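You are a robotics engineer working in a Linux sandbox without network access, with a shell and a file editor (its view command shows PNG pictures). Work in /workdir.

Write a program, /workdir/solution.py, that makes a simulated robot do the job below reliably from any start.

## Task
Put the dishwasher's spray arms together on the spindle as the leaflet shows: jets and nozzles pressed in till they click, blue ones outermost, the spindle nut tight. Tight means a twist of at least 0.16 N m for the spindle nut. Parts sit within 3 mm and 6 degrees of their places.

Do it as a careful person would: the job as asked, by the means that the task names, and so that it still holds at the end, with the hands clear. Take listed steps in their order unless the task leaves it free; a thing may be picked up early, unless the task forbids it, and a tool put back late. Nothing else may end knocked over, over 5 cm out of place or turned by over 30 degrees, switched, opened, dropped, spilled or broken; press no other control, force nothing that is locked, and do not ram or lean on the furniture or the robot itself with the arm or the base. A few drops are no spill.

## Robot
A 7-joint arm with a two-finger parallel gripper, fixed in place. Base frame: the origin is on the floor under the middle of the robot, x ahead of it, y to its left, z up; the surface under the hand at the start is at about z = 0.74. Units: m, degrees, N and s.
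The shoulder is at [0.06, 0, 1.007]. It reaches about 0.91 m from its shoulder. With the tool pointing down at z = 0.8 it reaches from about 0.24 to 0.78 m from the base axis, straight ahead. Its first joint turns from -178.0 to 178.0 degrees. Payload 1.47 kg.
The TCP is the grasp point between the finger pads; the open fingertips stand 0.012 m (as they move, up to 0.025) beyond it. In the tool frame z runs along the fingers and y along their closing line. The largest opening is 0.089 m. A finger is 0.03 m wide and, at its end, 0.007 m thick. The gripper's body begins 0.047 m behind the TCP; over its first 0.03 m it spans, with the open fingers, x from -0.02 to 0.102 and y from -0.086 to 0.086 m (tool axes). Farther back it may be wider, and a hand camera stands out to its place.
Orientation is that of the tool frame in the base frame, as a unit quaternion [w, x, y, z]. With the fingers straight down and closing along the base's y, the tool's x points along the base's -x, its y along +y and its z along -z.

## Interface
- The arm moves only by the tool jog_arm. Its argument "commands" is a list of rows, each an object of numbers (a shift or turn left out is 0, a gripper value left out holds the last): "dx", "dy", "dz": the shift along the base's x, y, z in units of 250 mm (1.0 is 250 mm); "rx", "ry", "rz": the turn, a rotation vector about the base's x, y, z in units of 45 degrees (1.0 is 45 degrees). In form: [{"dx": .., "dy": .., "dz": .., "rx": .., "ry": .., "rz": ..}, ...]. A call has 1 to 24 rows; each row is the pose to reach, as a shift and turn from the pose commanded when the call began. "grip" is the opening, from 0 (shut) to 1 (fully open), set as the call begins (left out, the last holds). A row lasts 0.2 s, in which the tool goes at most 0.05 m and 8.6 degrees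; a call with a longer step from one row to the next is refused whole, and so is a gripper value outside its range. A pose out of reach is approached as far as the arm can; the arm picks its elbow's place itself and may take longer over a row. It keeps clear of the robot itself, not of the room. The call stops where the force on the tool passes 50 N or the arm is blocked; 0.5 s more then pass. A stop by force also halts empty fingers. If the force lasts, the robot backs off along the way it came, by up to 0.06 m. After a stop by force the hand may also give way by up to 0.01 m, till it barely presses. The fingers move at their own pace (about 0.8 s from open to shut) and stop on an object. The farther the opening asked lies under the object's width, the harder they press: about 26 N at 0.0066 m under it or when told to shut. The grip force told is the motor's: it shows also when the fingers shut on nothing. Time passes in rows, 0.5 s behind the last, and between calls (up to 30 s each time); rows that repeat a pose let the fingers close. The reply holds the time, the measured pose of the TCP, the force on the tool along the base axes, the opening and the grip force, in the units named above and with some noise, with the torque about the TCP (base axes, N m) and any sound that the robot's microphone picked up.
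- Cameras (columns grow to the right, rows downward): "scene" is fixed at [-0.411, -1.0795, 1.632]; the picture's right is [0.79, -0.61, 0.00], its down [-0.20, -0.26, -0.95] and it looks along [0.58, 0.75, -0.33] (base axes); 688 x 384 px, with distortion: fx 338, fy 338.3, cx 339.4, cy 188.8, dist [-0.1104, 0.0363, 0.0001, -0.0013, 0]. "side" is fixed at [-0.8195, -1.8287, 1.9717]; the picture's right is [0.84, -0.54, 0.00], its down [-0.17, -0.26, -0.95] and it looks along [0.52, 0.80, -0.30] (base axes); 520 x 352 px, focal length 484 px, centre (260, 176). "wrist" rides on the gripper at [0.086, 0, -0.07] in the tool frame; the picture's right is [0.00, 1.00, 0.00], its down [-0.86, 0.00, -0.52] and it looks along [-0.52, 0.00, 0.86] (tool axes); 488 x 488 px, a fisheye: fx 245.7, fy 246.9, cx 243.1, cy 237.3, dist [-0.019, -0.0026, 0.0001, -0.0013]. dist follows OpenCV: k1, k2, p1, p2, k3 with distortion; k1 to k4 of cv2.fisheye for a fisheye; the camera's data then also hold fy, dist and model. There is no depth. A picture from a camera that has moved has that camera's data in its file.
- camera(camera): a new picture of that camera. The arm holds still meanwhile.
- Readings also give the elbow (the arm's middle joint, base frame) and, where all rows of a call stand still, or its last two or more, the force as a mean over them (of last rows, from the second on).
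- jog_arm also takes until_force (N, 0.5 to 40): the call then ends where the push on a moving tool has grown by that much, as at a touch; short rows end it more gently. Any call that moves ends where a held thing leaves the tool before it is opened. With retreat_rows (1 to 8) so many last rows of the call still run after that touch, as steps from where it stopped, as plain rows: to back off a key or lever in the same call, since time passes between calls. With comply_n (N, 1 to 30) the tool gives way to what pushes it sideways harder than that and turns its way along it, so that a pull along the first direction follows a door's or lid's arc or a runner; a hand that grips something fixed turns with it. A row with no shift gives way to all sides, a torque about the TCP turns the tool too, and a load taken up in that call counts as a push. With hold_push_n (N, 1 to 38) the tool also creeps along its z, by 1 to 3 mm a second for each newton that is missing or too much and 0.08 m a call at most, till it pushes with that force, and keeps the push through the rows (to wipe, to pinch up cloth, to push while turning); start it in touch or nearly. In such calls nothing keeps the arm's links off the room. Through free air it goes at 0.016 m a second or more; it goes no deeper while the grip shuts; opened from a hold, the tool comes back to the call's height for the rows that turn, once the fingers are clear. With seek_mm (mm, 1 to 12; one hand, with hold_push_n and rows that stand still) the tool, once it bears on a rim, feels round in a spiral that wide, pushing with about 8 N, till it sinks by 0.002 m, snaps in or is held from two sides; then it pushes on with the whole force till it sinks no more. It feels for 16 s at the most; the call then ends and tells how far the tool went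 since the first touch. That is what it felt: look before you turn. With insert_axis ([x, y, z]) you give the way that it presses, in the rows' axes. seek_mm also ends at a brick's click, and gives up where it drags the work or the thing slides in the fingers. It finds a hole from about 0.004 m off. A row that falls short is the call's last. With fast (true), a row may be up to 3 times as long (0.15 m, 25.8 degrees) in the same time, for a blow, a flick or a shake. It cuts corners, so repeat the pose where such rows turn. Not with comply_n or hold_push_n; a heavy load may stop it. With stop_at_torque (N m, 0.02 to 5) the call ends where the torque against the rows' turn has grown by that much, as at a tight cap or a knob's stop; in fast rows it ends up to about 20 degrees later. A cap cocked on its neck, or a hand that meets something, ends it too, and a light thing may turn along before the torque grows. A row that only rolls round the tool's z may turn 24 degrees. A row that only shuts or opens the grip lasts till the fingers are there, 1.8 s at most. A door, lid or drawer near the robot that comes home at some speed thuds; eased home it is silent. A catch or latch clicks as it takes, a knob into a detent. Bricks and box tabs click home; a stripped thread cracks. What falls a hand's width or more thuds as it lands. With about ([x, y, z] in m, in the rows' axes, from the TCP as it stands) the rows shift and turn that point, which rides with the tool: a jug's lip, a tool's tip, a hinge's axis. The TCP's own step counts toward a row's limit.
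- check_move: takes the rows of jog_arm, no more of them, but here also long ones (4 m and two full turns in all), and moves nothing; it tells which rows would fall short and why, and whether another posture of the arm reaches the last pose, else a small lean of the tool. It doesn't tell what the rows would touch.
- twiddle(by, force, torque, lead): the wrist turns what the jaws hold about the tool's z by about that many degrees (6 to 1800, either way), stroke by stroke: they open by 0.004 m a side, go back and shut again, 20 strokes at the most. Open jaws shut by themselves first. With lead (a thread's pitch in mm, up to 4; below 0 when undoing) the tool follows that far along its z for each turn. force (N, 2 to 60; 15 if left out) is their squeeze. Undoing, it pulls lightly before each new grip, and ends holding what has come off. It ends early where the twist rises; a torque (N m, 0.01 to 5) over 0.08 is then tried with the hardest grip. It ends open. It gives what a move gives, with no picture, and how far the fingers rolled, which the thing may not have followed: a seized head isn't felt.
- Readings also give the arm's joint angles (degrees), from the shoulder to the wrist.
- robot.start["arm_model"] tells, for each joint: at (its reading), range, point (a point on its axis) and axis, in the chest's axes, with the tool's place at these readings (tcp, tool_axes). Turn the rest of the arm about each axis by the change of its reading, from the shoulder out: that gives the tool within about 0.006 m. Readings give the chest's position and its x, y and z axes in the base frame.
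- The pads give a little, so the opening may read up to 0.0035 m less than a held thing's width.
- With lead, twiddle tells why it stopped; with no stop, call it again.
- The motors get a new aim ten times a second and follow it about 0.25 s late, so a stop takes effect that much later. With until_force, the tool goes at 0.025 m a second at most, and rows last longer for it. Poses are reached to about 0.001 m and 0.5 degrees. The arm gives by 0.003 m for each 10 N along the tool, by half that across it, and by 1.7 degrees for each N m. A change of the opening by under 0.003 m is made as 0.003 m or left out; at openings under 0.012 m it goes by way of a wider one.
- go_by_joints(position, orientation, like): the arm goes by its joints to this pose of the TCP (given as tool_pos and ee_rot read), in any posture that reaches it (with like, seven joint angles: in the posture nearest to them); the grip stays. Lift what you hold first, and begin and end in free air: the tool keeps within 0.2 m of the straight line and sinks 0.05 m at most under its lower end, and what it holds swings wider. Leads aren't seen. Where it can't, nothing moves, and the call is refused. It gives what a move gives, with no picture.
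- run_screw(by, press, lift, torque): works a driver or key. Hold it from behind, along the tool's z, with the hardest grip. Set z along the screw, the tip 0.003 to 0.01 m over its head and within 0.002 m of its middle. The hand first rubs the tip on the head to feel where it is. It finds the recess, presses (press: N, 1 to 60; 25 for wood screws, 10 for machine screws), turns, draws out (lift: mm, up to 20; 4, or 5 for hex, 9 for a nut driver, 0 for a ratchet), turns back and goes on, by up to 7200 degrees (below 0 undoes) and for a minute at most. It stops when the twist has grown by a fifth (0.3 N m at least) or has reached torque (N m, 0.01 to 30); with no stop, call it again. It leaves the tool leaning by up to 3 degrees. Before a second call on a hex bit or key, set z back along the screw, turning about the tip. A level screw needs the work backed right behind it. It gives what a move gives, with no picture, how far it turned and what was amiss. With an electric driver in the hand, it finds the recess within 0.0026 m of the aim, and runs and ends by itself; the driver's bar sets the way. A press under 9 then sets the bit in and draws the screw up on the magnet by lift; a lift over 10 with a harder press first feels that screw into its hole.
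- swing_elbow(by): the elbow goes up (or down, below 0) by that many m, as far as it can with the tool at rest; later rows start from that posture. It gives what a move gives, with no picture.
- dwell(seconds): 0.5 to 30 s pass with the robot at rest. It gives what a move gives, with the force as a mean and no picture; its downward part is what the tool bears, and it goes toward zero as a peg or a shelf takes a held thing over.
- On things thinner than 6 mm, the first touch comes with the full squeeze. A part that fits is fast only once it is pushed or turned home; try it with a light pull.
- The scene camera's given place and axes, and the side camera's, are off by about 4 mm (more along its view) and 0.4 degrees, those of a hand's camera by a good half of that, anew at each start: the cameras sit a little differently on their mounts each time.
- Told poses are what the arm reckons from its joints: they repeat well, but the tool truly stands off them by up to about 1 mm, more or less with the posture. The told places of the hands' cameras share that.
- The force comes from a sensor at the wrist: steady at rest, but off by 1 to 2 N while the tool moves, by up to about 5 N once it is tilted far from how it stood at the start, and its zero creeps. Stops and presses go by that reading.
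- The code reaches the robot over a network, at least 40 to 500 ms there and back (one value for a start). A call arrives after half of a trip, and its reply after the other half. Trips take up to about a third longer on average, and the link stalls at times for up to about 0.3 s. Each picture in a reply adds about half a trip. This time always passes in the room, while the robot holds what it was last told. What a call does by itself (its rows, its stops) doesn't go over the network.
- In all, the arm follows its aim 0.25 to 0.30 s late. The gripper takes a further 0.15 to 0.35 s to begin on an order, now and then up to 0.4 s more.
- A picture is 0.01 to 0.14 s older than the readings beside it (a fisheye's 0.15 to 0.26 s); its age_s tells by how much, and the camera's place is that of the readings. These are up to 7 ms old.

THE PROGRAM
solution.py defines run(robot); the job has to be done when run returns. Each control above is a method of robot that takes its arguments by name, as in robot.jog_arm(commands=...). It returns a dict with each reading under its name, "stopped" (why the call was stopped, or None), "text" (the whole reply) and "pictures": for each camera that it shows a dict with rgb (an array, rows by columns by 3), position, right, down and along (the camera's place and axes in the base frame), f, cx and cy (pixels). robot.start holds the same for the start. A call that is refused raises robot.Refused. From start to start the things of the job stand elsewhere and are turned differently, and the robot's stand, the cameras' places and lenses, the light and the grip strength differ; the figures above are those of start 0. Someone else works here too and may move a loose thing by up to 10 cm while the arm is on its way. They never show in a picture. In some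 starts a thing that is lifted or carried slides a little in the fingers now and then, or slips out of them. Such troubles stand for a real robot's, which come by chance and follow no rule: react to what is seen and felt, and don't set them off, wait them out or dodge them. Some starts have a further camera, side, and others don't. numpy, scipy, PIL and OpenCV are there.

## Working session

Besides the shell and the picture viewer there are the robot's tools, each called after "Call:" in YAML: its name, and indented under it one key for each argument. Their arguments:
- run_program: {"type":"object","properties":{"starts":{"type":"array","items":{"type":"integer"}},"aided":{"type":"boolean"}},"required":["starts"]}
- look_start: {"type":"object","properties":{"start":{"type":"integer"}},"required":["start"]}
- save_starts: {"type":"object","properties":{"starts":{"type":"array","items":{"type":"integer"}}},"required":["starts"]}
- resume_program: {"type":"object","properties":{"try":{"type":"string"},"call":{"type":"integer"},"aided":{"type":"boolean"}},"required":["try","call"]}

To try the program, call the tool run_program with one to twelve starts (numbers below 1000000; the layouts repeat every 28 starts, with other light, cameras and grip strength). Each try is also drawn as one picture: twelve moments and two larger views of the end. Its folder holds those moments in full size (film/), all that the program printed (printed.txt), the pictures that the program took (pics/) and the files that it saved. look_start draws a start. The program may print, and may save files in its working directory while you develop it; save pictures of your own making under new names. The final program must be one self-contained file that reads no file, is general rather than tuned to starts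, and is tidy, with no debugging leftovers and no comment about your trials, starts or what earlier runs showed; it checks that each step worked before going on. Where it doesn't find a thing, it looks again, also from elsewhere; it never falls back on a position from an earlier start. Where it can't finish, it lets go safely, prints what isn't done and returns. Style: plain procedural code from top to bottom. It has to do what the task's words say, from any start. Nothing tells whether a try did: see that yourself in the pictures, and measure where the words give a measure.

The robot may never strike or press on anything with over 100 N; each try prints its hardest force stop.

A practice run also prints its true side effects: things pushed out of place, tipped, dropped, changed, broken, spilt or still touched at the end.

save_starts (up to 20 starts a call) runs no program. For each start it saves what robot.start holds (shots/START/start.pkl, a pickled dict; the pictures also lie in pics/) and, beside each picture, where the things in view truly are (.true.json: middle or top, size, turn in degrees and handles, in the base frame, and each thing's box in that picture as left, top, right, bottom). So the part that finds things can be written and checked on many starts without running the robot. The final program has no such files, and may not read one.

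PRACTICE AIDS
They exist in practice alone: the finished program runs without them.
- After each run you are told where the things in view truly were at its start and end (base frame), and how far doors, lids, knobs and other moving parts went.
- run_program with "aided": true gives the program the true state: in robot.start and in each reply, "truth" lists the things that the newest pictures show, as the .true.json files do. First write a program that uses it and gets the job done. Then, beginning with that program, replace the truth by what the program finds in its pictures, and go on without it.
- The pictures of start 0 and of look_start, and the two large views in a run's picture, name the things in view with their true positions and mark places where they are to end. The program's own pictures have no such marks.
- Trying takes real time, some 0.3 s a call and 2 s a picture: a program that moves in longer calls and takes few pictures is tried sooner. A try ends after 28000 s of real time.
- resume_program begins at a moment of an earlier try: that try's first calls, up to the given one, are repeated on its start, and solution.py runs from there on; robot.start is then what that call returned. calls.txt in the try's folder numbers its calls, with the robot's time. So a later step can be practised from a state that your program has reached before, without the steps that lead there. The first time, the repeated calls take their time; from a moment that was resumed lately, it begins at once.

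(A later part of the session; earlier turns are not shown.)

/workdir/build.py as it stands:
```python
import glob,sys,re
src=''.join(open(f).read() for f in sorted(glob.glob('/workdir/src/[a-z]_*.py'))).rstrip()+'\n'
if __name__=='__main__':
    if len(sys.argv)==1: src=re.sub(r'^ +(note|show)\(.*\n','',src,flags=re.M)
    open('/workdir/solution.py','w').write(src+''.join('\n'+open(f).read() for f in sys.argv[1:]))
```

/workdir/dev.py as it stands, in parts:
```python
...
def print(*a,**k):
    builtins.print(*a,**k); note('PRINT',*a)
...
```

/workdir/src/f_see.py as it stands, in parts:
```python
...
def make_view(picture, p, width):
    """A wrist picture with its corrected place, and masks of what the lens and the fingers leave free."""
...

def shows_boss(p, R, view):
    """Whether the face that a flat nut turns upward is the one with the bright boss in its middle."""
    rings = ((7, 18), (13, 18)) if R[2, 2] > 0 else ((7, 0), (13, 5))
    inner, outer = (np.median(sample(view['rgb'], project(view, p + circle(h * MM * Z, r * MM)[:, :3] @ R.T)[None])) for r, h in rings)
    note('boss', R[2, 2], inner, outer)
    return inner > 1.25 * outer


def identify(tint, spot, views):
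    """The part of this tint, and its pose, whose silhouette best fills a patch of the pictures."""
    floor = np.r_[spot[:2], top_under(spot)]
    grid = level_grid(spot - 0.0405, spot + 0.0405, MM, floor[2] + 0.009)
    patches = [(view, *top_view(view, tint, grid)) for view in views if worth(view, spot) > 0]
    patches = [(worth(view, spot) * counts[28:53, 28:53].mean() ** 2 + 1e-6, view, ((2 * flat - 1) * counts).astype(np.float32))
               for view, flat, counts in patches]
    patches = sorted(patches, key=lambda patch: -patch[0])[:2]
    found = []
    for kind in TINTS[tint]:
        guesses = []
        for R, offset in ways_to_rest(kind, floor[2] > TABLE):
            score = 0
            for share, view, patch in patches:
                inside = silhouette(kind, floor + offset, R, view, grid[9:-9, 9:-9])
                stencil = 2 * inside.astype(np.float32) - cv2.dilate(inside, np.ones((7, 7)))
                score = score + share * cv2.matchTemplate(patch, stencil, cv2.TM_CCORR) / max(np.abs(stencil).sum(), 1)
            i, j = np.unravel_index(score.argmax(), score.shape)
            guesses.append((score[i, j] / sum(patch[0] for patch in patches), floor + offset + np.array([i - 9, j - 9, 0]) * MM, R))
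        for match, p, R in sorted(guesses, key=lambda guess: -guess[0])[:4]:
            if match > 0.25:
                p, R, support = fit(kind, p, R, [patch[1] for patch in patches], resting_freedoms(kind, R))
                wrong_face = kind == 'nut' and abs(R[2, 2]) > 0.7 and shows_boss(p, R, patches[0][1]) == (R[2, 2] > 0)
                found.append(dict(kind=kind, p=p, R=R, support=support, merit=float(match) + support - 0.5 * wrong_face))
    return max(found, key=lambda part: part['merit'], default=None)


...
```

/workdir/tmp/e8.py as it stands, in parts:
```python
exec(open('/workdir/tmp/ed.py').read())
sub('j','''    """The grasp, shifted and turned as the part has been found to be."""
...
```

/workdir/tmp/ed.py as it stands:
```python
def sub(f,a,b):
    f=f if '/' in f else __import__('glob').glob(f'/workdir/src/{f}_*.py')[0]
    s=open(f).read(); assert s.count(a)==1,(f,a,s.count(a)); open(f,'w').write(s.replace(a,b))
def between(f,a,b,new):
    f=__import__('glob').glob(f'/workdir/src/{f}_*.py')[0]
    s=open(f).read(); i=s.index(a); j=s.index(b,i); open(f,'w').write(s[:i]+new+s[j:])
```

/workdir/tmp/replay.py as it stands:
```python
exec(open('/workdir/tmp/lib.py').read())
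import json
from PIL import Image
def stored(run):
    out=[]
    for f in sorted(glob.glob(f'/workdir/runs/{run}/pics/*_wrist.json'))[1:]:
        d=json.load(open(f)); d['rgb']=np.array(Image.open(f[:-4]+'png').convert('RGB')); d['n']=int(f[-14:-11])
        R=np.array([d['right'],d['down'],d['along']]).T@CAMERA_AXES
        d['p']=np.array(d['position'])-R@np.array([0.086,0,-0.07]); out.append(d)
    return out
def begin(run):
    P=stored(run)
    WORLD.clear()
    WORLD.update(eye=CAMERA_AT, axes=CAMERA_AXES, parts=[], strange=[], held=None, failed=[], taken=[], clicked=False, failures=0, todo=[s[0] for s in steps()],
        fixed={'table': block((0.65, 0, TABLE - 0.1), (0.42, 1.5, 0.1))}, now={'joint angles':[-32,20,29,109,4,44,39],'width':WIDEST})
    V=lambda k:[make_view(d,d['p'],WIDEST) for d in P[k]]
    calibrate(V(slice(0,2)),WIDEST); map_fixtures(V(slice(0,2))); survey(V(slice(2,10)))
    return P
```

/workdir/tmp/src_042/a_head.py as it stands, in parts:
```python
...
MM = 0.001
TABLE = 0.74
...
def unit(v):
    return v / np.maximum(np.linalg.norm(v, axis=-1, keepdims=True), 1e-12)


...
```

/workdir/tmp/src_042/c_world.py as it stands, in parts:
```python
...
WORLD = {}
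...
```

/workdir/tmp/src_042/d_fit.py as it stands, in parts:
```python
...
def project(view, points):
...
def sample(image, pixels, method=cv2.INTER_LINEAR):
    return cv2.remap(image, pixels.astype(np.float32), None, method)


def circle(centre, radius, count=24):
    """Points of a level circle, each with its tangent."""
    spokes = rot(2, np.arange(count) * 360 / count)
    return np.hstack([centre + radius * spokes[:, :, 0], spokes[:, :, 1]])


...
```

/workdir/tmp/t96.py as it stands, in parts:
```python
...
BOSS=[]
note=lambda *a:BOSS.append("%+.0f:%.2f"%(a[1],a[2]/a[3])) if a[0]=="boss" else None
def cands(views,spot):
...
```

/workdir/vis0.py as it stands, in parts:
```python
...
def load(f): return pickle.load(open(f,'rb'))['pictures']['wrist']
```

```bash
cd /workdir; cat > tmp/e.py <<'E'
exec(open('/workdir/tmp/ed.py').read())
between('f','def shows_boss','def identify','''def wrong_face(p, R, view):
    """Whether the picture belies the face that a nut at this pose turns to the camera: the plain one, or the one with the bright boss."""
    facing = unit(view['eye'] - p) @ R[:, 2]
    rings = ((7, 18), (13, 18)) if facing > 0 else ((7, 0), (13, 5))
    inner, outer = (np.median(sample(view['rgb'], project(view, p + circle(h * MM * Z, r * MM)[:, :3] @ R.T)[None])) for r, h in rings)
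    note('boss', facing, inner, outer)
    return abs(facing) > 0.3 and (inner > 1.25 * outer) == (facing > 0)


''')
sub('f','''                wrong_face = kind == 'nut' and abs(R[2, 2]) > 0.7 and shows_boss(p, R, patches[0][1]) == (R[2, 2] > 0)
                found.append(dict(kind=kind, p=p, R=R, support=support, merit=float(match) + support - 0.5 * wrong_face))''',
'''                doubt = 0.5 * (kind == 'nut' and wrong_face(p, R, patches[0][1]))
                found.append(dict(kind=kind, p=p, R=R, support=support, merit=float(match + support - doubt)))''')
E
cp -r src tmp/src_043; python3 tmp/e.py; python3 build.py dev.py; cat tmp/lib.py; cat > tmp/t99.py <<'E'
exec(open('/workdir/tmp/t96.py').read().split("if __name__")[0])
import builtins
def allc(views,spot):
    got=[]
    def spy(*a,**k):
        if k.get('default',1) is None and isinstance(a[0],list): got.extend(a[0])
        return builtins.max(*a,**k)
    globals()['max']=spy
    best=identify('dull',np.r_[spot[:2],TABLE+0.009],views); del globals()['max']
    return got,best
ims=[]
for run in ('043_start1','043_start2','043_start5'):
  for f in sorted(glob.glob(f'runs/{run}/p*.pkl'),key=lambda f:int(f.split('/p')[-1][:-4])):
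    n=int(f.split('/p')[-1][:-4]); r=pickle.load(open(f,'rb'))
    t=[t for t in r.get('truth',[]) if t['name']=='spindle nut']
    if not t or t[0]['tilt']<85 or r['world']['held']: continue
    WORLD.update(r['world']); v=make_view(r['pictures']['wrist'],np.array(r['pose']['tool_pos']),r['pose']['width'])
    c=np.array(t[0]['centre'])
    if v['p'][2]<0.79: continue
    BOSS.clear(); got,best=allc([v],c)
    print(run,n,'best',best['kind'],best['R'][:,2].round(2),round(best['merit'],2),[(round(g['R'][0,2],1),round(g['merit'],2)) for g in got if g['kind']=='nut'],BOSS)
    px=project(v,c); x0,y0=int(px[0])-45,int(px[1])-45
    if n in (39,42,66) and run=='043_start1': ims.append(cv2.resize(np.clip(v['rgb'][y0:y0+90,x0:x0+90]*1.3,0,255).astype(np.uint8),None,fx=5,fy=5,interpolation=cv2.INTER_CUBIC))
cv2.imwrite('tmp/o.png',np.hstack(ims)[...,::-1])
E
sed -i 's/"%+.0f:%.2f"/"%+.1f:%.2f"/' tmp/t96.py; python3 tmp/t99.py
```

```text
import sys,pickle,glob,time; sys.path.insert(0,'/workdir')
import build
exec(build.src)
np.set_printoptions(precision=2,suppress=True,linewidth=200)
def note(*a): print('   ',*['%.2f'%x if isinstance(x,float) else x for x in a])
def pic(run,n):
    run=sorted(glob.glob(f'/workdir/runs/{run}*'),key=len)[0]
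    d=pickle.load(open(f'{run}/p{n}.pkl','rb')); WORLD.clear(); WORLD.update(d['world']); WORLD['truth']=d.get('truth'); WORLD.setdefault('strange',[])
    return make_view(d['pictures']['wrist'],pose()[0],WORLD['now']['width'])
_NAMES={'ring':'bearing ring','spacer':'spacer sleeve','nut':'spindle nut','grey jet':'grey wash jet','blue jet':'blue drive jet','nozzle':'brass rinse nozzle','wide arm':'wide wash arm','narrow arm':'narrow rinse arm'}
def check_held():
    h=WORLD['held']; p,R=held_pose(); c=middle_of(dict(h,p=p,R=R))+(R[:,2]*ARMS[h['kind']]['top']/2*MM if h['kind'] in ARMS else 0)
    T=[t for t in WORLD['truth'] or [] if t['name']==_NAMES[h['kind']]]
    if not T: return 'no truth'
    t=min(T,key=lambda t:norm(c-t['centre'])); return f"true-est (tool) {np.round((t['centre']-c)@pose()[1]/MM,1)} tilt true {t['tilt']} est {angle_between(R[:,2],Z):.1f}"
043_start1 39 best nut [ 1.   -0.02  0.01] 1.45 [(np.float64(-1.0), 1.31), (np.float64(1.0), 1.45), (np.float64(-1.0), 0.95), (np.float64(-1.0), 0.97)] ['+0.1:1.13', '+0.0:0.92', '+0.1:1.39', '+0.1:1.53']
043_start1 42 best nut [1.   0.   0.02] 1.41 [(np.float64(-1.0), 0.87), (np.float64(1.0), 1.41), (np.float64(0.0), 1.12), (np.float64(-1.0), 0.74)] ['+0.6:7.03', '-0.6:10.53', '+0.8:1.03', '+0.6:6.29']
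043_start1 45 best nut [ 1.   -0.02  0.03] 1.54 [(np.float64(1.0), 1.54), (np.float64(-1.0), 1.3), (np.float64(-1.0), 0.99), (np.float64(-1.0), 0.93)] ['+0.1:0.94', '+0.1:1.04', '+0.0:1.42', '+0.0:1.74']
043_start1 48 best nut [ 1.   -0.02  0.02] 1.48 [(np.float64(-1.0), 0.86), (np.float64(1.0), 1.48), (np.float64(0.0), 1.06), (np.float64(-1.0), 0.78)] ['+0.6:6.98', '-0.6:8.77', '+0.8:1.08', '+0.6:6.55']
043_start1 51 best nut [ 1.   -0.01  0.02] 1.44 [(np.float64(-1.0), 1.35), (np.float64(1.0), 1.44), (np.float64(-1.0), 0.96), (np.float64(-1.0), 0.91)] ['+0.1:1.00', '+0.1:0.93', '+0.1:1.34', '+0.1:1.62']
043_start1 54 best nut [ 1.   -0.03  0.01] 1.47 [(np.float64(-1.0), 0.86), (np.float64(1.0), 1.47), (np.float64(0.0), 1.13), (np.float64(1.0), 1.18)] ['+0.6:7.00', '-0.6:9.51', '+0.8:1.04', '-0.5:8.44']
043_start1 57 best nut [ 1.   -0.03  0.01] 1.46 [(np.float64(1.0), 1.46), (np.float64(-1.0), 1.22), (np.float64(-1.0), 0.98), (np.float64(-1.0), 0.9)] ['+0.1:0.90', '+0.1:1.04', '+0.0:1.36', '+0.0:1.62']
043_start1 60 best nut [1.   0.02 0.02] 1.38 [(np.float64(-1.0), 0.79), (np.float64(1.0), 1.38), (np.float64(0.0), 1.02), (np.float64(-1.0), 0.64)] ['+0.6:7.93', '-0.5:9.20', '+0.8:1.07', '+0.6:5.59']
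043_start1 63 best nut [1.   0.   0.02] 1.46 [(np.float64(-1.0), 1.29), (np.float64(1.0), 1.46), (np.float64(-1.0), 1.05), (np.float64(-1.0), 0.89)] ['+0.1:0.97', '+0.1:0.98', '+0.1:1.15', '+0.0:1.46']
043_start1 66 best nut [ 1.   -0.02 -0.01] 1.59 [(np.float64(1.0), 1.59), (np.float64(-1.0), 0.88), (np.float64(1.0), 1.49), (np.float64(0.0), 1.12)] ['+0.6:1.01', '-0.5:0.94', '+0.6:1.02', '+0.8:0.98']
043_start2 39 best nut [ 1.   -0.03  0.02] 1.45 [(np.float64(1.0), 1.45), (np.float64(-1.0), 1.29), (np.float64(-1.0), 1.06), (np.float64(-1.0), 1.07)] ['+0.1:0.85', '+0.1:0.98', '+0.1:1.43', '+0.1:1.35']
043_start2 42 best nut [1.   0.01 0.01] 1.44 [(np.float64(-1.0), 0.96), (np.float64(1.0), 1.44), (np.float64(0.0), 1.19), (np.float64(-1.0), 1.17)] ['+0.6:6.05', '-0.6:7.43', '+0.8:1.07', '+0.6:0.72']
043_start2 45 best nut [ 1.   -0.01  0.02] 1.4 [(np.float64(1.0), 1.4), (np.float64(-1.0), 1.15), (np.float64(-0.9), 1.0), (np.float64(-1.0), 0.94)] ['+0.1:0.94', '+0.0:1.03', '+0.0:1.58', '+0.0:1.46']
043_start2 48 best nut [ 1.   -0.01  0.01] 1.43 [(np.float64(-1.0), 0.82), (np.float64(1.0), 1.43), (np.float64(0.0), 1.17), (np.float64(-1.0), 0.76)] ['+0.6:6.52', '-0.6:7.97', '+0.8:1.09', '+0.6:6.70']
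043_start2 51 best nut [ 1.   -0.02  0.02] 1.38 [(np.float64(1.0), 1.38), (np.float64(-1.0), 1.15), (np.float64(-1.0), 0.92), (np.float64(-1.0), 0.95)] ['+0.1:1.00', '+0.0:0.96', '+0.0:1.40', '+0.0:1.42']
043_start2 54 best nut [1.   0.01 0.  ] 1.53 [(np.float64(-1.0), 0.88), (np.float64(1.0), 1.53), (np.float64(0.0), 1.19), (np.float64(-1.0), 0.76)] ['+0.6:6.23', '-0.6:7.96', '+0.8:1.07', '+0.6:6.14']
043_start2 57 best nut [ 1.   -0.02  0.02] 1.38 [(np.float64(1.0), 1.38), (np.float64(-1.0), 1.16), (np.float64(-1.0), 0.92), (np.float64(-1.0), 0.99)] ['+0.1:1.01', '+0.0:0.86', '+0.0:1.72', '+0.0:1.42']
043_start2 60 best nut [ 1.   -0.01  0.01] 1.47 [(np.float64(-1.0), 0.84), (np.float64(1.0), 1.47), (np.float64(0.0), 1.1), (np.float64(1.0), 1.28)] ['+0.6:5.97', '-0.6:7.94', '+0.8:1.02', '-0.6:7.30']
043_start2 63 best nut [ 1.   -0.01  0.02] 1.47 [(np.float64(1.0), 1.47), (np.float64(-1.0), 1.31), (np.float64(-1.0), 1.02), (np.float64(-1.0), 1.08)] ['+0.1:0.91', '+0.0:1.06', '+0.1:1.31', '+0.0:1.53']
043_start2 66 best nut [ 1.   -0.01 -0.02] 1.65 [(np.float64(1.0), 1.65), (np.float64(-1.0), 0.91), (np.float64(1.0), 1.55), (np.float64(0.0), 1.04)] ['+0.6:1.02', '-0.6:0.88', '+0.6:1.02', '+0.8:1.07']
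043_start5 39 best nut [1.   0.03 0.  ] 1.38 [(np.float64(1.0), 1.38), (np.float64(-1.0), 1.29), (np.float64(-1.0), 1.06), (np.float64(-1.0), 1.12)] ['+0.0:0.89', '+0.1:0.83', '+0.1:1.36', '+0.1:1.25']
043_start5 42 best nut [ 1.   -0.01  0.  ] 1.5 [(np.float64(-1.0), 0.99), (np.float64(1.0), 1.5), (np.float64(0.0), 1.13), (np.float64(1.0), 1.2)] ['+0.6:5.61', '-0.6:7.91', '+0.8:1.03', '-0.6:8.33']
043_start5 45 best nut [ 1.   -0.01  0.04] 1.5 [(np.float64(1.0), 1.5), (np.float64(-1.0), 1.25), (np.float64(-1.0), 1.08), (np.float64(-1.0), 1.02)] ['+0.1:1.00', '+0.1:0.87', '+0.1:1.18', '+0.1:1.46']
043_start5 48 best nut [1.   0.03 0.01] 1.44 [(np.float64(-1.0), 0.78), (np.float64(1.0), 1.44), (np.float64(0.0), 1.18), (np.float64(1.0), 1.19)] ['+0.6:5.77', '-0.6:7.45', '+0.8:1.07', '-0.6:6.93']
043_start5 51 best nut [ 1.   -0.    0.03] 1.54 [(np.float64(1.0), 1.54), (np.float64(-1.0), 1.29), (np.float64(-1.0), 0.96), (np.float64(-1.0), 0.99)] ['+0.1:0.96', '+0.1:0.69', '+0.1:1.33', '+0.0:1.25']
043_start5 54 best nut [1.   0.06 0.  ] 1.45 [(np.float64(-1.0), 0.95), (np.float64(1.0), 1.45), (np.float64(0.0), 1.14), (np.float64(1.0), 1.37)] ['+0.6:5.10', '-0.6:7.59', '+0.8:1.05', '-0.6:7.54']
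043_start5 57 best nut [1.   0.   0.03] 1.57 [(np.float64(1.0), 1.57), (np.float64(-1.0), 1.28), (np.float64(-1.0), 1.07), (np.float64(-1.0), 0.94)] ['+0.1:0.93', '+0.1:0.69', '+0.0:1.19', '+0.1:1.23']
043_start5 60 best nut [ 1.   -0.    0.03] 1.43 [(np.float64(-1.0), 0.87), (np.float64(1.0), 1.43), (np.float64(0.0), 1.21), (np.float64(-1.0), 0.82)] ['+0.6:5.48', '-0.5:7.68', '+0.8:1.03', '+0.6:5.05']
043_start5 63 best nut [1.   0.   0.03] 1.33 [(np.float64(1.0), 1.33), (np.float64(-1.0), 1.21), (np.float64(-1.0), 1.02), (np.float64(-1.0), 1.02)] ['+0.1:0.93', '+0.1:0.73', '+0.0:1.36', '+0.1:1.39']
043_start5 66 best nut [ 1.    0.04 -0.01] 1.68 [(np.float64(1.0), 1.68), (np.float64(1.0), 1.57), (np.float64(1.0), 1.63), (np.float64(-1.0), 0.85)] ['+0.6:1.05', '+0.6:1.05', '+0.6:1.05', '-0.5:0.94']
```

View /workdir/tmp/o.png

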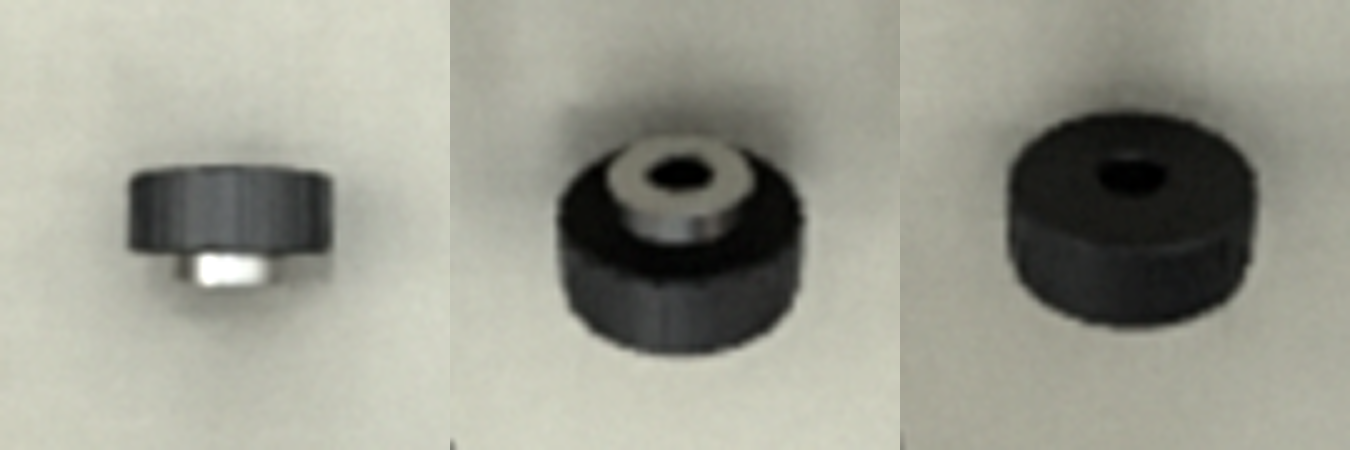

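```bash
cd /workdir; python3 tmp/t96.py | awk '{print $1,$2,$3,$4}' | awk '{c[$2" "$3]++} END{for(k in c)print k,c[k]}'; python3 build.py dev.py tmp/flip.py
```

```text
nut z+1 45
nut z-0 2
nut z-1 2
  3
nut z+0 1
```

Call:
run_program:
  starts: [1,5,12]
  aided: true

```text
start 1: the program ran to its end; ended at 325 s after 111 calls; force stops 0; side effects: none; picture: runs/044_start1/film.png
truly, at the start (base frame, m): bearing ring middle [0.615, -0.239, 0.745], turned 102.0 degrees; wide wash arm middle [0.554, -0.107, 0.752], turned -90.0 degrees; spacer sleeve middle [0.451, -0.312, 0.752], turned 120.0 degrees; narrow rinse arm middle [0.744, -0.064, 0.749], turned -91.0 degrees; grey wash jet middle [0.423, -0.158, 0.749], turned 38.0 degrees; grey wash jet middle [0.444, 0.153, 0.749], turned 21.0 degrees; grey wash jet middle [0.719, -0.115, 0.749], turned -14.0 degrees; grey wash jet middle [0.634, -0.027, 0.749], turned -162.0 degrees; blue drive jet middle [0.474, -0.127, 0.749], turned -88.0 degrees; brass rinse nozzle middle [0.7, 0.288, 0.747], turned 13.0 degrees; brass rinse nozzle middle [0.503, 0.078, 0.747], turned -175.0 degrees; brass rinse nozzle middle [0.632, 0.032, 0.747], turned 59.0 degrees; brass rinse nozzle middle [0.426, 0.074, 0.747], turned -83.0 degrees; spindle nut middle [0.727, -0.35, 0.749], turned 41.0 degrees
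truly, at the end (base frame, m): bearing ring middle [0.615, -0.239, 0.745], turned 102.0 degrees; wide wash arm middle [0.554, -0.107, 0.752], turned -90.0 degrees; spacer sleeve middle [0.451, -0.312, 0.752], turned 120.0 degrees; narrow rinse arm middle [0.744, -0.064, 0.749], turned -91.0 degrees; grey wash jet middle [0.423, -0.158, 0.749], turned 38.0 degrees; grey wash jet middle [0.444, 0.153, 0.749], turned 21.0 degrees; grey wash jet middle [0.719, -0.115, 0.749], turned -14.0 degrees; grey wash jet middle [0.634, -0.027, 0.749], turned -162.0 degrees; blue drive jet middle [0.474, -0.127, 0.749], turned -88.0 degrees; brass rinse nozzle middle [0.503, 0.078, 0.747], turned -175.0 degrees; brass rinse nozzle middle [0.632, 0.032, 0.747], turned 59.0 degrees; brass rinse nozzle middle [0.426, 0.074, 0.747], turned -83.0 degrees; spindle nut middle [0.65, -0.105, 0.867], turned 78.0 degrees; spray arm leaflet middle [0.895, -0.146, 0.873], turned -92.0 degrees
nut [(array([ 0.45, -0.41,  0.76]), array([ 1.  , -0.  ,  0.01]), 1.55)]
  true nut [0.445, -0.406, 0.756] tilt 90
nut [(array([ 0.4 , -0.41,  0.75]), array([ 0., -0., -1.]), 1.51)]
  true nut [0.397, -0.406, 0.749] tilt 180
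--- righting
started True
height 0.11718437068321375
  true nut [0.65, -0.105, 0.867] tilt 0
  true nut [0.65, -0.105, 0.867] tilt 0

start 5: the program ran to its end; ended at 255 s after 99 calls; force stops 0; side effects: none; picture: runs/044_start5/film.png
truly, at the start (base frame, m): bearing ring middle [0.551, -0.264, 0.745], turned -126.0 degrees; wide wash arm middle [0.487, -0.146, 0.752], turned -14.0 degrees; spacer sleeve middle [0.4, -0.255, 0.752], turned -4.0 degrees; narrow rinse arm middle [0.749, -0.173, 0.749], turned 82.0 degrees; blue drive jet middle [0.717, 0.054, 0.749], turned 123.0 degrees; grey wash jet middle [0.549, -0.014, 0.749], turned 168.0 degrees; grey wash jet middle [0.576, 0.036, 0.749], turned -2.0 degrees; grey wash jet middle [0.794, 0.258, 0.749], turned 3.0 degrees; grey wash jet middle [0.632, -0.01, 0.749], turned 56.0 degrees; blue drive jet middle [0.874, 0.175, 0.749], turned 46.0 degrees; brass rinse nozzle middle [0.464, 0.169, 0.747], turned 154.0 degrees; brass rinse nozzle middle [0.599, 0.097, 0.747], turned 37.0 degrees; brass rinse nozzle middle [0.677, -0.037, 0.747], turned 47.0 degrees; brass rinse nozzle middle [0.647, 0.219, 0.747], turned -162.0 degrees; spindle nut middle [0.662, -0.296, 0.749], turned 178.0 degrees
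truly, at the end (base frame, m): bearing ring middle [0.551, -0.264, 0.745], turned -126.0 degrees; wide wash arm middle [0.487, -0.146, 0.752], turned -14.0 degrees; spacer sleeve middle [0.4, -0.255, 0.752], turned -4.0 degrees; narrow rinse arm middle [0.749, -0.173, 0.749], turned 82.0 degrees; grey wash jet middle [0.549, -0.014, 0.749], turned 168.0 degrees; grey wash jet middle [0.576, 0.036, 0.749], turned -2.0 degrees; grey wash jet middle [0.632, -0.01, 0.749], turned 56.0 degrees; blue drive jet middle [0.874, 0.175, 0.749], turned 46.0 degrees; brass rinse nozzle middle [0.464, 0.169, 0.747], turned 154.0 degrees; brass rinse nozzle middle [0.599, 0.097, 0.747], turned 37.0 degrees; brass rinse nozzle middle [0.677, -0.037, 0.747], turned 47.0 degrees; brass rinse nozzle middle [0.647, 0.219, 0.747], turned -162.0 degrees; spindle nut middle [0.65, -0.105, 0.867], turned -160.0 degrees; spray arm leaflet middle [0.917, -0.098, 0.873], turned -90.0 degrees
nut [(array([ 0.49, -0.32,  0.76]), array([1.  , 0.01, 0.01]), 1.42)]
  true nut [0.486, -0.323, 0.756] tilt 90
nut [(array([ 0.49, -0.32,  0.76]), array([1.  , 0.  , 0.02]), 1.51)]
  true nut [0.486, -0.323, 0.756] tilt 90
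nut [(array([ 0.49, -0.32,  0.76]), array([1., 0., 0.]), 1.44)]
  true nut [0.486, -0.323, 0.756] tilt 90
nut [(array([ 0.49, -0.32,  0.76]), array([1.  , 0.  , 0.02]), 1.53)]
  true nut [0.486, -0.323, 0.756] tilt 90
nut [(array([ 0.49, -0.32,  0.76]), array([1.  , 0.03, 0.03]), 1.46)]
  true nut [0.486, -0.323, 0.756] tilt 90
--- righting
started True
height 0.11670952378438115
  true nut [0.65, -0.105, 0.867] tilt 0
  true nut [0.65, -0.105, 0.867] tilt 0

start 12: the program ran to its end; ended at 414 s after 146 calls; force stops 0; side effects: none; picture: runs/044_start12/film.png
truly, at the start (base frame, m): bearing ring middle [0.455, -0.332, 0.745], turned -78.0 degrees; wide wash arm middle [0.535, -0.105, 0.752], turned -90.0 degrees; spacer sleeve middle [0.53, -0.448, 0.752], turned -62.0 degrees; narrow rinse arm middle [0.646, -0.351, 0.749], turned 92.0 degrees; blue drive jet middle [0.688, 0.024, 0.749], turned 8.0 degrees; grey wash jet middle [0.701, 0.072, 0.749], turned -143.0 degrees; grey wash jet middle [0.709, -0.019, 0.749], turned -105.0 degrees; grey wash jet middle [0.411, -0.062, 0.749], turned 61.0 degrees; grey wash jet middle [0.692, -0.156, 0.749], turned 74.0 degrees; blue drive jet middle [0.472, -0.173, 0.749], turned 95.0 degrees; brass rinse nozzle middle [0.449, 0.153, 0.747], turned 139.0 degrees; spindle nut middle [0.59, -0.187, 0.749], turned 82.0 degrees
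truly, at the end (base frame, m): bearing ring middle [0.455, -0.332, 0.745], turned -78.0 degrees; wide wash arm middle [0.535, -0.105, 0.752], turned -90.0 degrees; spacer sleeve middle [0.53, -0.448, 0.752], turned -62.0 degrees; narrow rinse arm middle [0.646, -0.351, 0.749], turned 92.0 degrees; blue drive jet middle [0.688, 0.024, 0.749], turned 8.0 degrees; grey wash jet middle [0.701, 0.072, 0.749], turned -143.0 degrees; grey wash jet middle [0.709, -0.019, 0.749], turned -105.0 degrees; grey wash jet middle [0.411, -0.062, 0.749], turned 61.0 degrees; grey wash jet middle [0.692, -0.156, 0.749], turned 74.0 degrees; blue drive jet middle [0.472, -0.173, 0.749], turned 95.0 degrees; brass rinse nozzle middle [0.699, -0.213, 0.747], turned -30.0 degrees; brass rinse nozzle middle [0.614, 0.011, 0.747], turned -175.0 degrees; brass rinse nozzle middle [0.668, 0.257, 0.747], turned 178.0 degrees; brass rinse nozzle middle [0.449, 0.153, 0.747], turned 139.0 degrees; spindle nut middle [0.65, -0.105, 0.867], turned -175.0 degrees; spray arm leaflet middle [0.867, -0.088, 0.873], turned -96.0 degrees
nut [(array([ 0.45, -0.24,  0.76]), array([ 0.87, -0.5 ,  0.04]), 1.57)]
  true nut [0.445, -0.244, 0.755] tilt 90
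nut [(array([ 0.45, -0.24,  0.76]), array([ 0.87, -0.49,  0.01]), 1.59)]
  true nut [0.445, -0.244, 0.755] tilt 90
nut [(array([ 0.45, -0.24,  0.76]), array([ 0.87, -0.49,  0.01]), 1.57)]
  true nut [0.445, -0.244, 0.755] tilt 90
nut [(array([ 0.45, -0.24,  0.76]), array([ 0.87, -0.5 ,  0.01]), 1.58)]
  true nut [0.445, -0.244, 0.755] tilt 90
nut [(array([ 0.4 , -0.24,  0.75]), array([ 0., -0., -1.]), 1.42)]
  true nut [0.398, -0.243, 0.749] tilt 180
--- righting
started True
height 0.11666671915829707
  true nut [0.65, -0.105, 0.867] tilt 0
  true nut [0.65, -0.105, 0.867] tilt 0
```

```bash
cd /workdir; for r in 5 12; do grep -v "^    [a-z ]* \[.*Rz\|boss" runs/044_start$r/log.txt | grep "TAKE\|changed\|no room\|beside\|PRINT\|cpu.*lay_down\|lay_down.*cpu" | cut -c1-150; echo; done
```

```text
    TAKE nut [ 662.36 -296.85  749.08] axis [0. 0. 1.] tool [ 0.77  0.   -0.64] total 1.03 False
    beside 0.81 [-0.04 -0.16  0.44] 0.00
33 PIC look<lay_down<run cpu 144
    PRINT nut [(array([ 0.49, -0.32,  0.76]), array([1.  , 0.01, 0.01]), 1.42)]
    PRINT   true nut [0.486, -0.323, 0.756] tilt 90
    TAKE nut [ 485.88 -324.13  756.08] axis [1.   0.01 0.01] tool [ 0.17  0.   -0.98] total 0.17 False
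    changed [ 489.45 -325.79  748.99] [0. 0. 1.]
    PRINT nut [(array([ 0.49, -0.32,  0.76]), array([1.  , 0.  , 0.02]), 1.51)]
    PRINT   true nut [0.486, -0.323, 0.756] tilt 90
    TAKE nut [ 485.86 -323.62  756.24] axis [1.   0.   0.02] tool [ 0.17  0.   -0.98] total 0.14 False
    changed [ 489.99 -325.12  749.01] [0. 0. 1.]
    PRINT nut [(array([ 0.49, -0.32,  0.76]), array([1., 0., 0.]), 1.44)]
    PRINT   true nut [0.486, -0.323, 0.756] tilt 90
    TAKE nut [ 485.61 -323.34  756.03] axis [1. 0. 0.] tool [ 0.17  0.   -0.98] total 0.14 False
    changed [ 489.57 -325.4   748.99] [0. 0. 1.]
    PRINT nut [(array([ 0.49, -0.32,  0.76]), array([1.  , 0.  , 0.02]), 1.53)]
    PRINT   true nut [0.486, -0.323, 0.756] tilt 90
    TAKE nut [ 485.82 -323.58  756.16] axis [1.   0.   0.02] tool [ 0.17  0.   -0.98] total 0.14 False
    changed [ 490.26 -323.07  749.  ] [0. 0. 1.]
    PRINT nut [(array([ 0.49, -0.32,  0.76]), array([1.  , 0.03, 0.03]), 1.46)]
    PRINT   true nut [0.486, -0.323, 0.756] tilt 90
    PRINT --- righting
    TAKE nut [ 486.19 -324.    756.25] axis [1.   0.03 0.03] tool [-0.17 -0.01 -0.98] total 0.10 False
    beside 0.62 [-0.22 -0.07 -0.32] 0.77
74 PIC look<lay_down<move_aside cpu 158
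    TAKE nut [ 459.2  -365.74  749.  ] axis [ 0. -0.  1.] tool [ 0.  0. -1.] total 0.14 False
    changed [ 453.78 -366.28  749.04] [0. 0. 1.]
    TAKE nut [ 453.78 -366.28  749.04] axis [0. 0. 1.] tool [ 0.  0. -1.] total 0.14 False
    beside 0.61 [-0.07 -0.01 -0.09] 0.00
    PRINT started True
    PRINT height 0.12
    PRINT   true nut [0.65, -0.105, 0.867] tilt 0
    PRINT   true nut [0.65, -0.105, 0.867] tilt 0

    TAKE nut [ 589.9  -185.94  748.78] axis [0. 0. 1.] tool [ 0.77  0.   -0.64] total 1.56 False
    beside 0.78 [-0.16 -0.23  1.21] 0.00
34 PIC look<lay_down<run cpu 200
    PRINT nut [(array([ 0.45, -0.24,  0.76]), array([ 0.87, -0.5 ,  0.04]), 1.57)]
    PRINT   true nut [0.445, -0.244, 0.755] tilt 90
    TAKE nut [ 445.94 -243.53  756.33] axis [ 0.87 -0.5   0.04] tool [ 0.15 -0.09 -0.98] total 1.67 False
    changed [ 449.25 -245.7   749.01] [0. 0. 1.]
    PRINT nut [(array([ 0.45, -0.24,  0.76]), array([ 0.87, -0.49,  0.01]), 1.59)]
    PRINT   true nut [0.445, -0.244, 0.755] tilt 90
    TAKE nut [ 445.72 -243.73  756.12] axis [ 0.87 -0.49  0.01] tool [ 0.15 -0.09 -0.98] total 1.66 False
    changed [ 449.57 -246.32  749.02] [0. 0. 1.]
    PRINT nut [(array([ 0.45, -0.24,  0.76]), array([ 0.87, -0.49,  0.01]), 1.57)]
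    PRINT   true nut [0.445, -0.244, 0.755] tilt 90
    TAKE nut [ 445.61 -243.61  756.09] axis [ 0.87 -0.49  0.01] tool [ 0.15 -0.09 -0.98] total 1.66 False
    changed [ 449.53 -246.26  749.02] [0. 0. 1.]
    PRINT nut [(array([ 0.45, -0.24,  0.76]), array([ 0.87, -0.5 ,  0.01]), 1.58)]
    PRINT   true nut [0.445, -0.244, 0.755] tilt 90
    TAKE nut [ 445.5  -243.71  756.1 ] axis [ 0.87 -0.5   0.01] tool [ 0.15 -0.09 -0.98] total 1.67 False
    beside 0.82 [-0.53 -0.08 -0.16] 0.75
82 PIC look<lay_down<run cpu 504
    PRINT nut [(array([ 0.4 , -0.24,  0.75]), array([ 0., -0., -1.]), 1.42)]
    PRINT   true nut [0.398, -0.243, 0.749] tilt 180
    PRINT --- righting
    TAKE nut [ 397.88 -242.6   748.99] axis [ 0. -0. -1.] tool [ 0.74  0.2  -0.64] total 3.13 False
    beside 0.64 [ 0.2  -0.01  0.02] 0.00
107 PIC look<lay_down<move_aside cpu 654
    TAKE nut [ 380.16 -284.55  755.86] axis [-0.87 -0.5  -0.  ] tool [ 0.15  0.09 -0.98] total 0.16 False
    beside 0.53 [-0.24  0.12  0.84] 1.29
122 PIC look<lay_down<move_aside cpu 662
    TAKE nut [ 399.93 -244.05  749.  ] axis [0. 0. 1.] tool [ 0.  0. -1.] total 0.14 False
    changed [ 408.33 -239.58  749.03] [0. 0. 1.]
    TAKE nut [ 408.33 -239.58  749.03] axis [0. 0. 1.] tool [ 0.  0. -1.] total 0.11 False
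    beside 0.56 [ 0.3  -0.19  0.53] 0.00
    PRINT started True
    PRINT height 0.12
    PRINT   true nut [0.65, -0.105, 0.867] tilt 0
    PRINT   true nut [0.65, -0.105, 0.867] tilt 0
```

```bash
cd /workdir; sed -i "s/('043_start1','043_start2','043_start5')/('044_start5','044_start12')/; s/(round(g\['R'\]\[0,2\],1),round(g\['merit'\],2))/'%.1f,%.1f:%.2f'%(g['R'][0,2],g['R'][2,2],g['merit'])/; s/^cv2.imwrite.*//" tmp/t99.py; time python3 tmp/t99.py
```

```text
044_start5 39 best nut [1.   0.01 0.01] 1.41 ['1.0,0.0:1.41', '-1.0,-0.0:1.24', '-1.0,0.0:0.98', '-1.0,0.0:1.02'] ['+0.0:1.07', '+0.1:0.79', '+0.1:1.35', '+0.1:1.22']
044_start5 42 best nut [1.   0.01 0.01] 1.51 ['-1.0,-0.0:0.88', '1.0,0.0:1.51', '0.0,1.0:1.17', '1.0,-0.0:1.26'] ['+0.6:5.76', '-0.6:8.11', '+0.8:1.04', '-0.6:8.04']
044_start5 45 best nut [1.   0.   0.02] 1.51 ['1.0,0.0:1.51', '-1.0,0.0:1.25', '-1.0,0.0:1.00', '-1.0,-0.0:0.95'] ['+0.1:0.92', '+0.1:0.92', '+0.1:1.58', '+0.0:1.29']
044_start5 48 best nut [1.   0.01 0.01] 1.49 ['-1.0,-0.0:0.92', '1.0,0.0:1.49', '0.0,1.0:1.13', '1.0,-0.0:1.40'] ['+0.6:5.33', '-0.6:7.41', '+0.8:1.05', '-0.6:7.49']
044_start5 51 best nut [1. 0. 0.] 1.46 ['1.0,0.0:1.46', '-1.0,0.0:1.29', '-1.0,0.0:1.01', '-1.0,0.0:0.99'] ['+0.1:0.98', '+0.1:1.06', '+0.1:1.10', '+0.1:1.35']
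044_start5 54 best nut [1.   0.03 0.01] 1.48 ['-1.0,-0.0:0.82', '1.0,0.0:1.48', '0.0,1.0:1.10', '1.0,0.0:1.33'] ['+0.6:5.66', '-0.6:7.48', '+0.8:1.08', '-0.5:7.71']
044_start5 57 best nut [ 1.   -0.    0.02] 1.51 ['1.0,0.0:1.51', '-1.0,0.0:1.28', '-1.0,-0.0:1.06', '-1.0,-0.0:0.99'] ['+0.1:0.89', '+0.1:0.76', '+0.0:1.36', '+0.0:1.29']
044_start5 60 best nut [1.   0.04 0.01] 1.48 ['-1.0,-0.0:0.87', '1.0,0.0:1.48', '0.0,1.0:1.11', '1.0,0.0:1.23'] ['+0.6:5.03', '-0.6:7.29', '+0.8:1.06', '-0.6:7.41']
044_start5 63 best nut [1.   0.03 0.03] 1.49 ['1.0,0.0:1.49', '-1.0,0.0:1.17', '-1.0,-0.0:1.03', '-1.0,0.0:0.94'] ['+0.1:0.95', '+0.1:0.83', '+0.0:1.15', '+0.0:1.52']
044_start5 66 best nut [ 1.   -0.01 -0.02] 1.57 ['1.0,-0.0:1.57', '1.0,-0.0:1.55', '-1.0,0.0:0.81', '1.0,-0.0:1.53'] ['+0.6:1.06', '+0.6:1.05', '-0.5:0.98', '+0.6:1.05']
044_start12 40 best nut [ 0.87 -0.5   0.04] 1.56 ['0.9,0.0:1.56', '-0.9,0.0:1.28', '-0.7,0.0:1.06', '-1.0,0.0:0.99'] ['+0.1:0.90', '+0.1:0.68', '+0.1:1.06', '+0.1:1.28']
044_start12 45 best nut [ 0.87 -0.5   0.01] 1.45 ['-0.9,-0.0:0.84', '0.0,1.0:1.14', '0.9,0.0:1.45', '0.9,-0.0:1.31'] ['+0.6:5.43', '+0.8:1.14', '-0.6:6.27', '-0.6:5.80']
044_start12 50 best nut [ 0.87 -0.49  0.01] 1.58 ['0.9,0.0:1.58', '-0.9,0.0:1.35', '-0.7,-0.0:0.93', '1.0,0.0:0.95'] ['+0.1:0.96', '+0.0:0.92', '+0.0:1.04', '+0.1:1.00']
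044_start12 55 best nut [ 0.87 -0.49  0.01] 1.46 ['-0.9,-0.0:0.83', '0.0,1.0:1.16', '0.9,0.0:1.46', '0.9,0.0:1.25'] ['+0.6:5.03', '+0.8:1.11', '-0.6:6.23', '-0.6:6.01']
044_start12 60 best nut [ 0.87 -0.49  0.01] 1.56 ['0.9,0.0:1.56', '-0.9,0.0:1.32', '-0.7,-0.0:0.95', '0.9,0.0:1.47'] ['+0.1:0.97', '+0.0:0.86', '+0.0:1.03', '+0.1:0.97']
044_start12 65 best nut [ 0.87 -0.49  0.  ] 1.45 ['-0.9,-0.0:0.89', '0.9,0.0:1.45', '0.0,1.0:1.18', '0.9,-0.0:1.24'] ['+0.6:5.24', '-0.6:6.30', '+0.8:1.12', '-0.6:6.33']
044_start12 70 best nut [ 0.87 -0.49  0.01] 1.59 ['0.9,0.0:1.59', '-0.9,0.0:1.29', '-0.7,0.0:0.97', '-1.0,0.0:0.87'] ['+0.1:0.98', '+0.1:0.81', '+0.0:1.10', '+0.0:1.30']
044_start12 75 best nut [ 0.87 -0.49  0.  ] 1.46 ['-0.8,-0.0:0.82', '0.9,0.0:1.46', '0.0,1.0:1.11', '0.9,0.0:1.31'] ['+0.6:5.43', '-0.6:6.30', '+0.8:1.13', '-0.6:6.51']
044_start12 90 best nut [ 0. -0. -1.] 1.42 ['0.0,-1.0:1.42', '0.0,1.0:0.91', '0.7,0.0:0.71', '0.9,-0.0:0.75'] ['-1.0:2.80', '+1.0:2.81', '+0.1:2.54', '+0.1:2.50']
044_start12 98 best nut [ 0. -0. -1.] 1.39 ['0.0,-1.0:1.39', '0.0,1.0:0.91', '0.7,-0.0:0.75', '0.3,0.0:0.74'] ['-1.0:2.90', '+1.0:2.88', '+0.1:2.44', '+0.1:2.48']
044_start12 114 best nut [-0.86 -0.52 -0.02] 1.64 ['-0.9,-0.0:1.64', '0.0,1.0:1.18', '0.8,0.0:0.91', '-0.8,-0.0:1.59'] ['+0.6:1.09', '+0.8:0.79', '-0.5:0.96', '+0.6:1.10']
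real	0m5.190s
user	0m5.102s
sys	0m0.135s
```

```bash
cd /workdir; python3 build.py; python3 -m py_compile solution.py; python3 tmp/unused.py; grep -n "note(\|show(\|pickle\|open(" solution.py; cp solution.py tmp/final_045.py; cp -r src tmp/src_045; wc solution.py
```

```text
longest 150
 1886 12529 89274 solution.py
```

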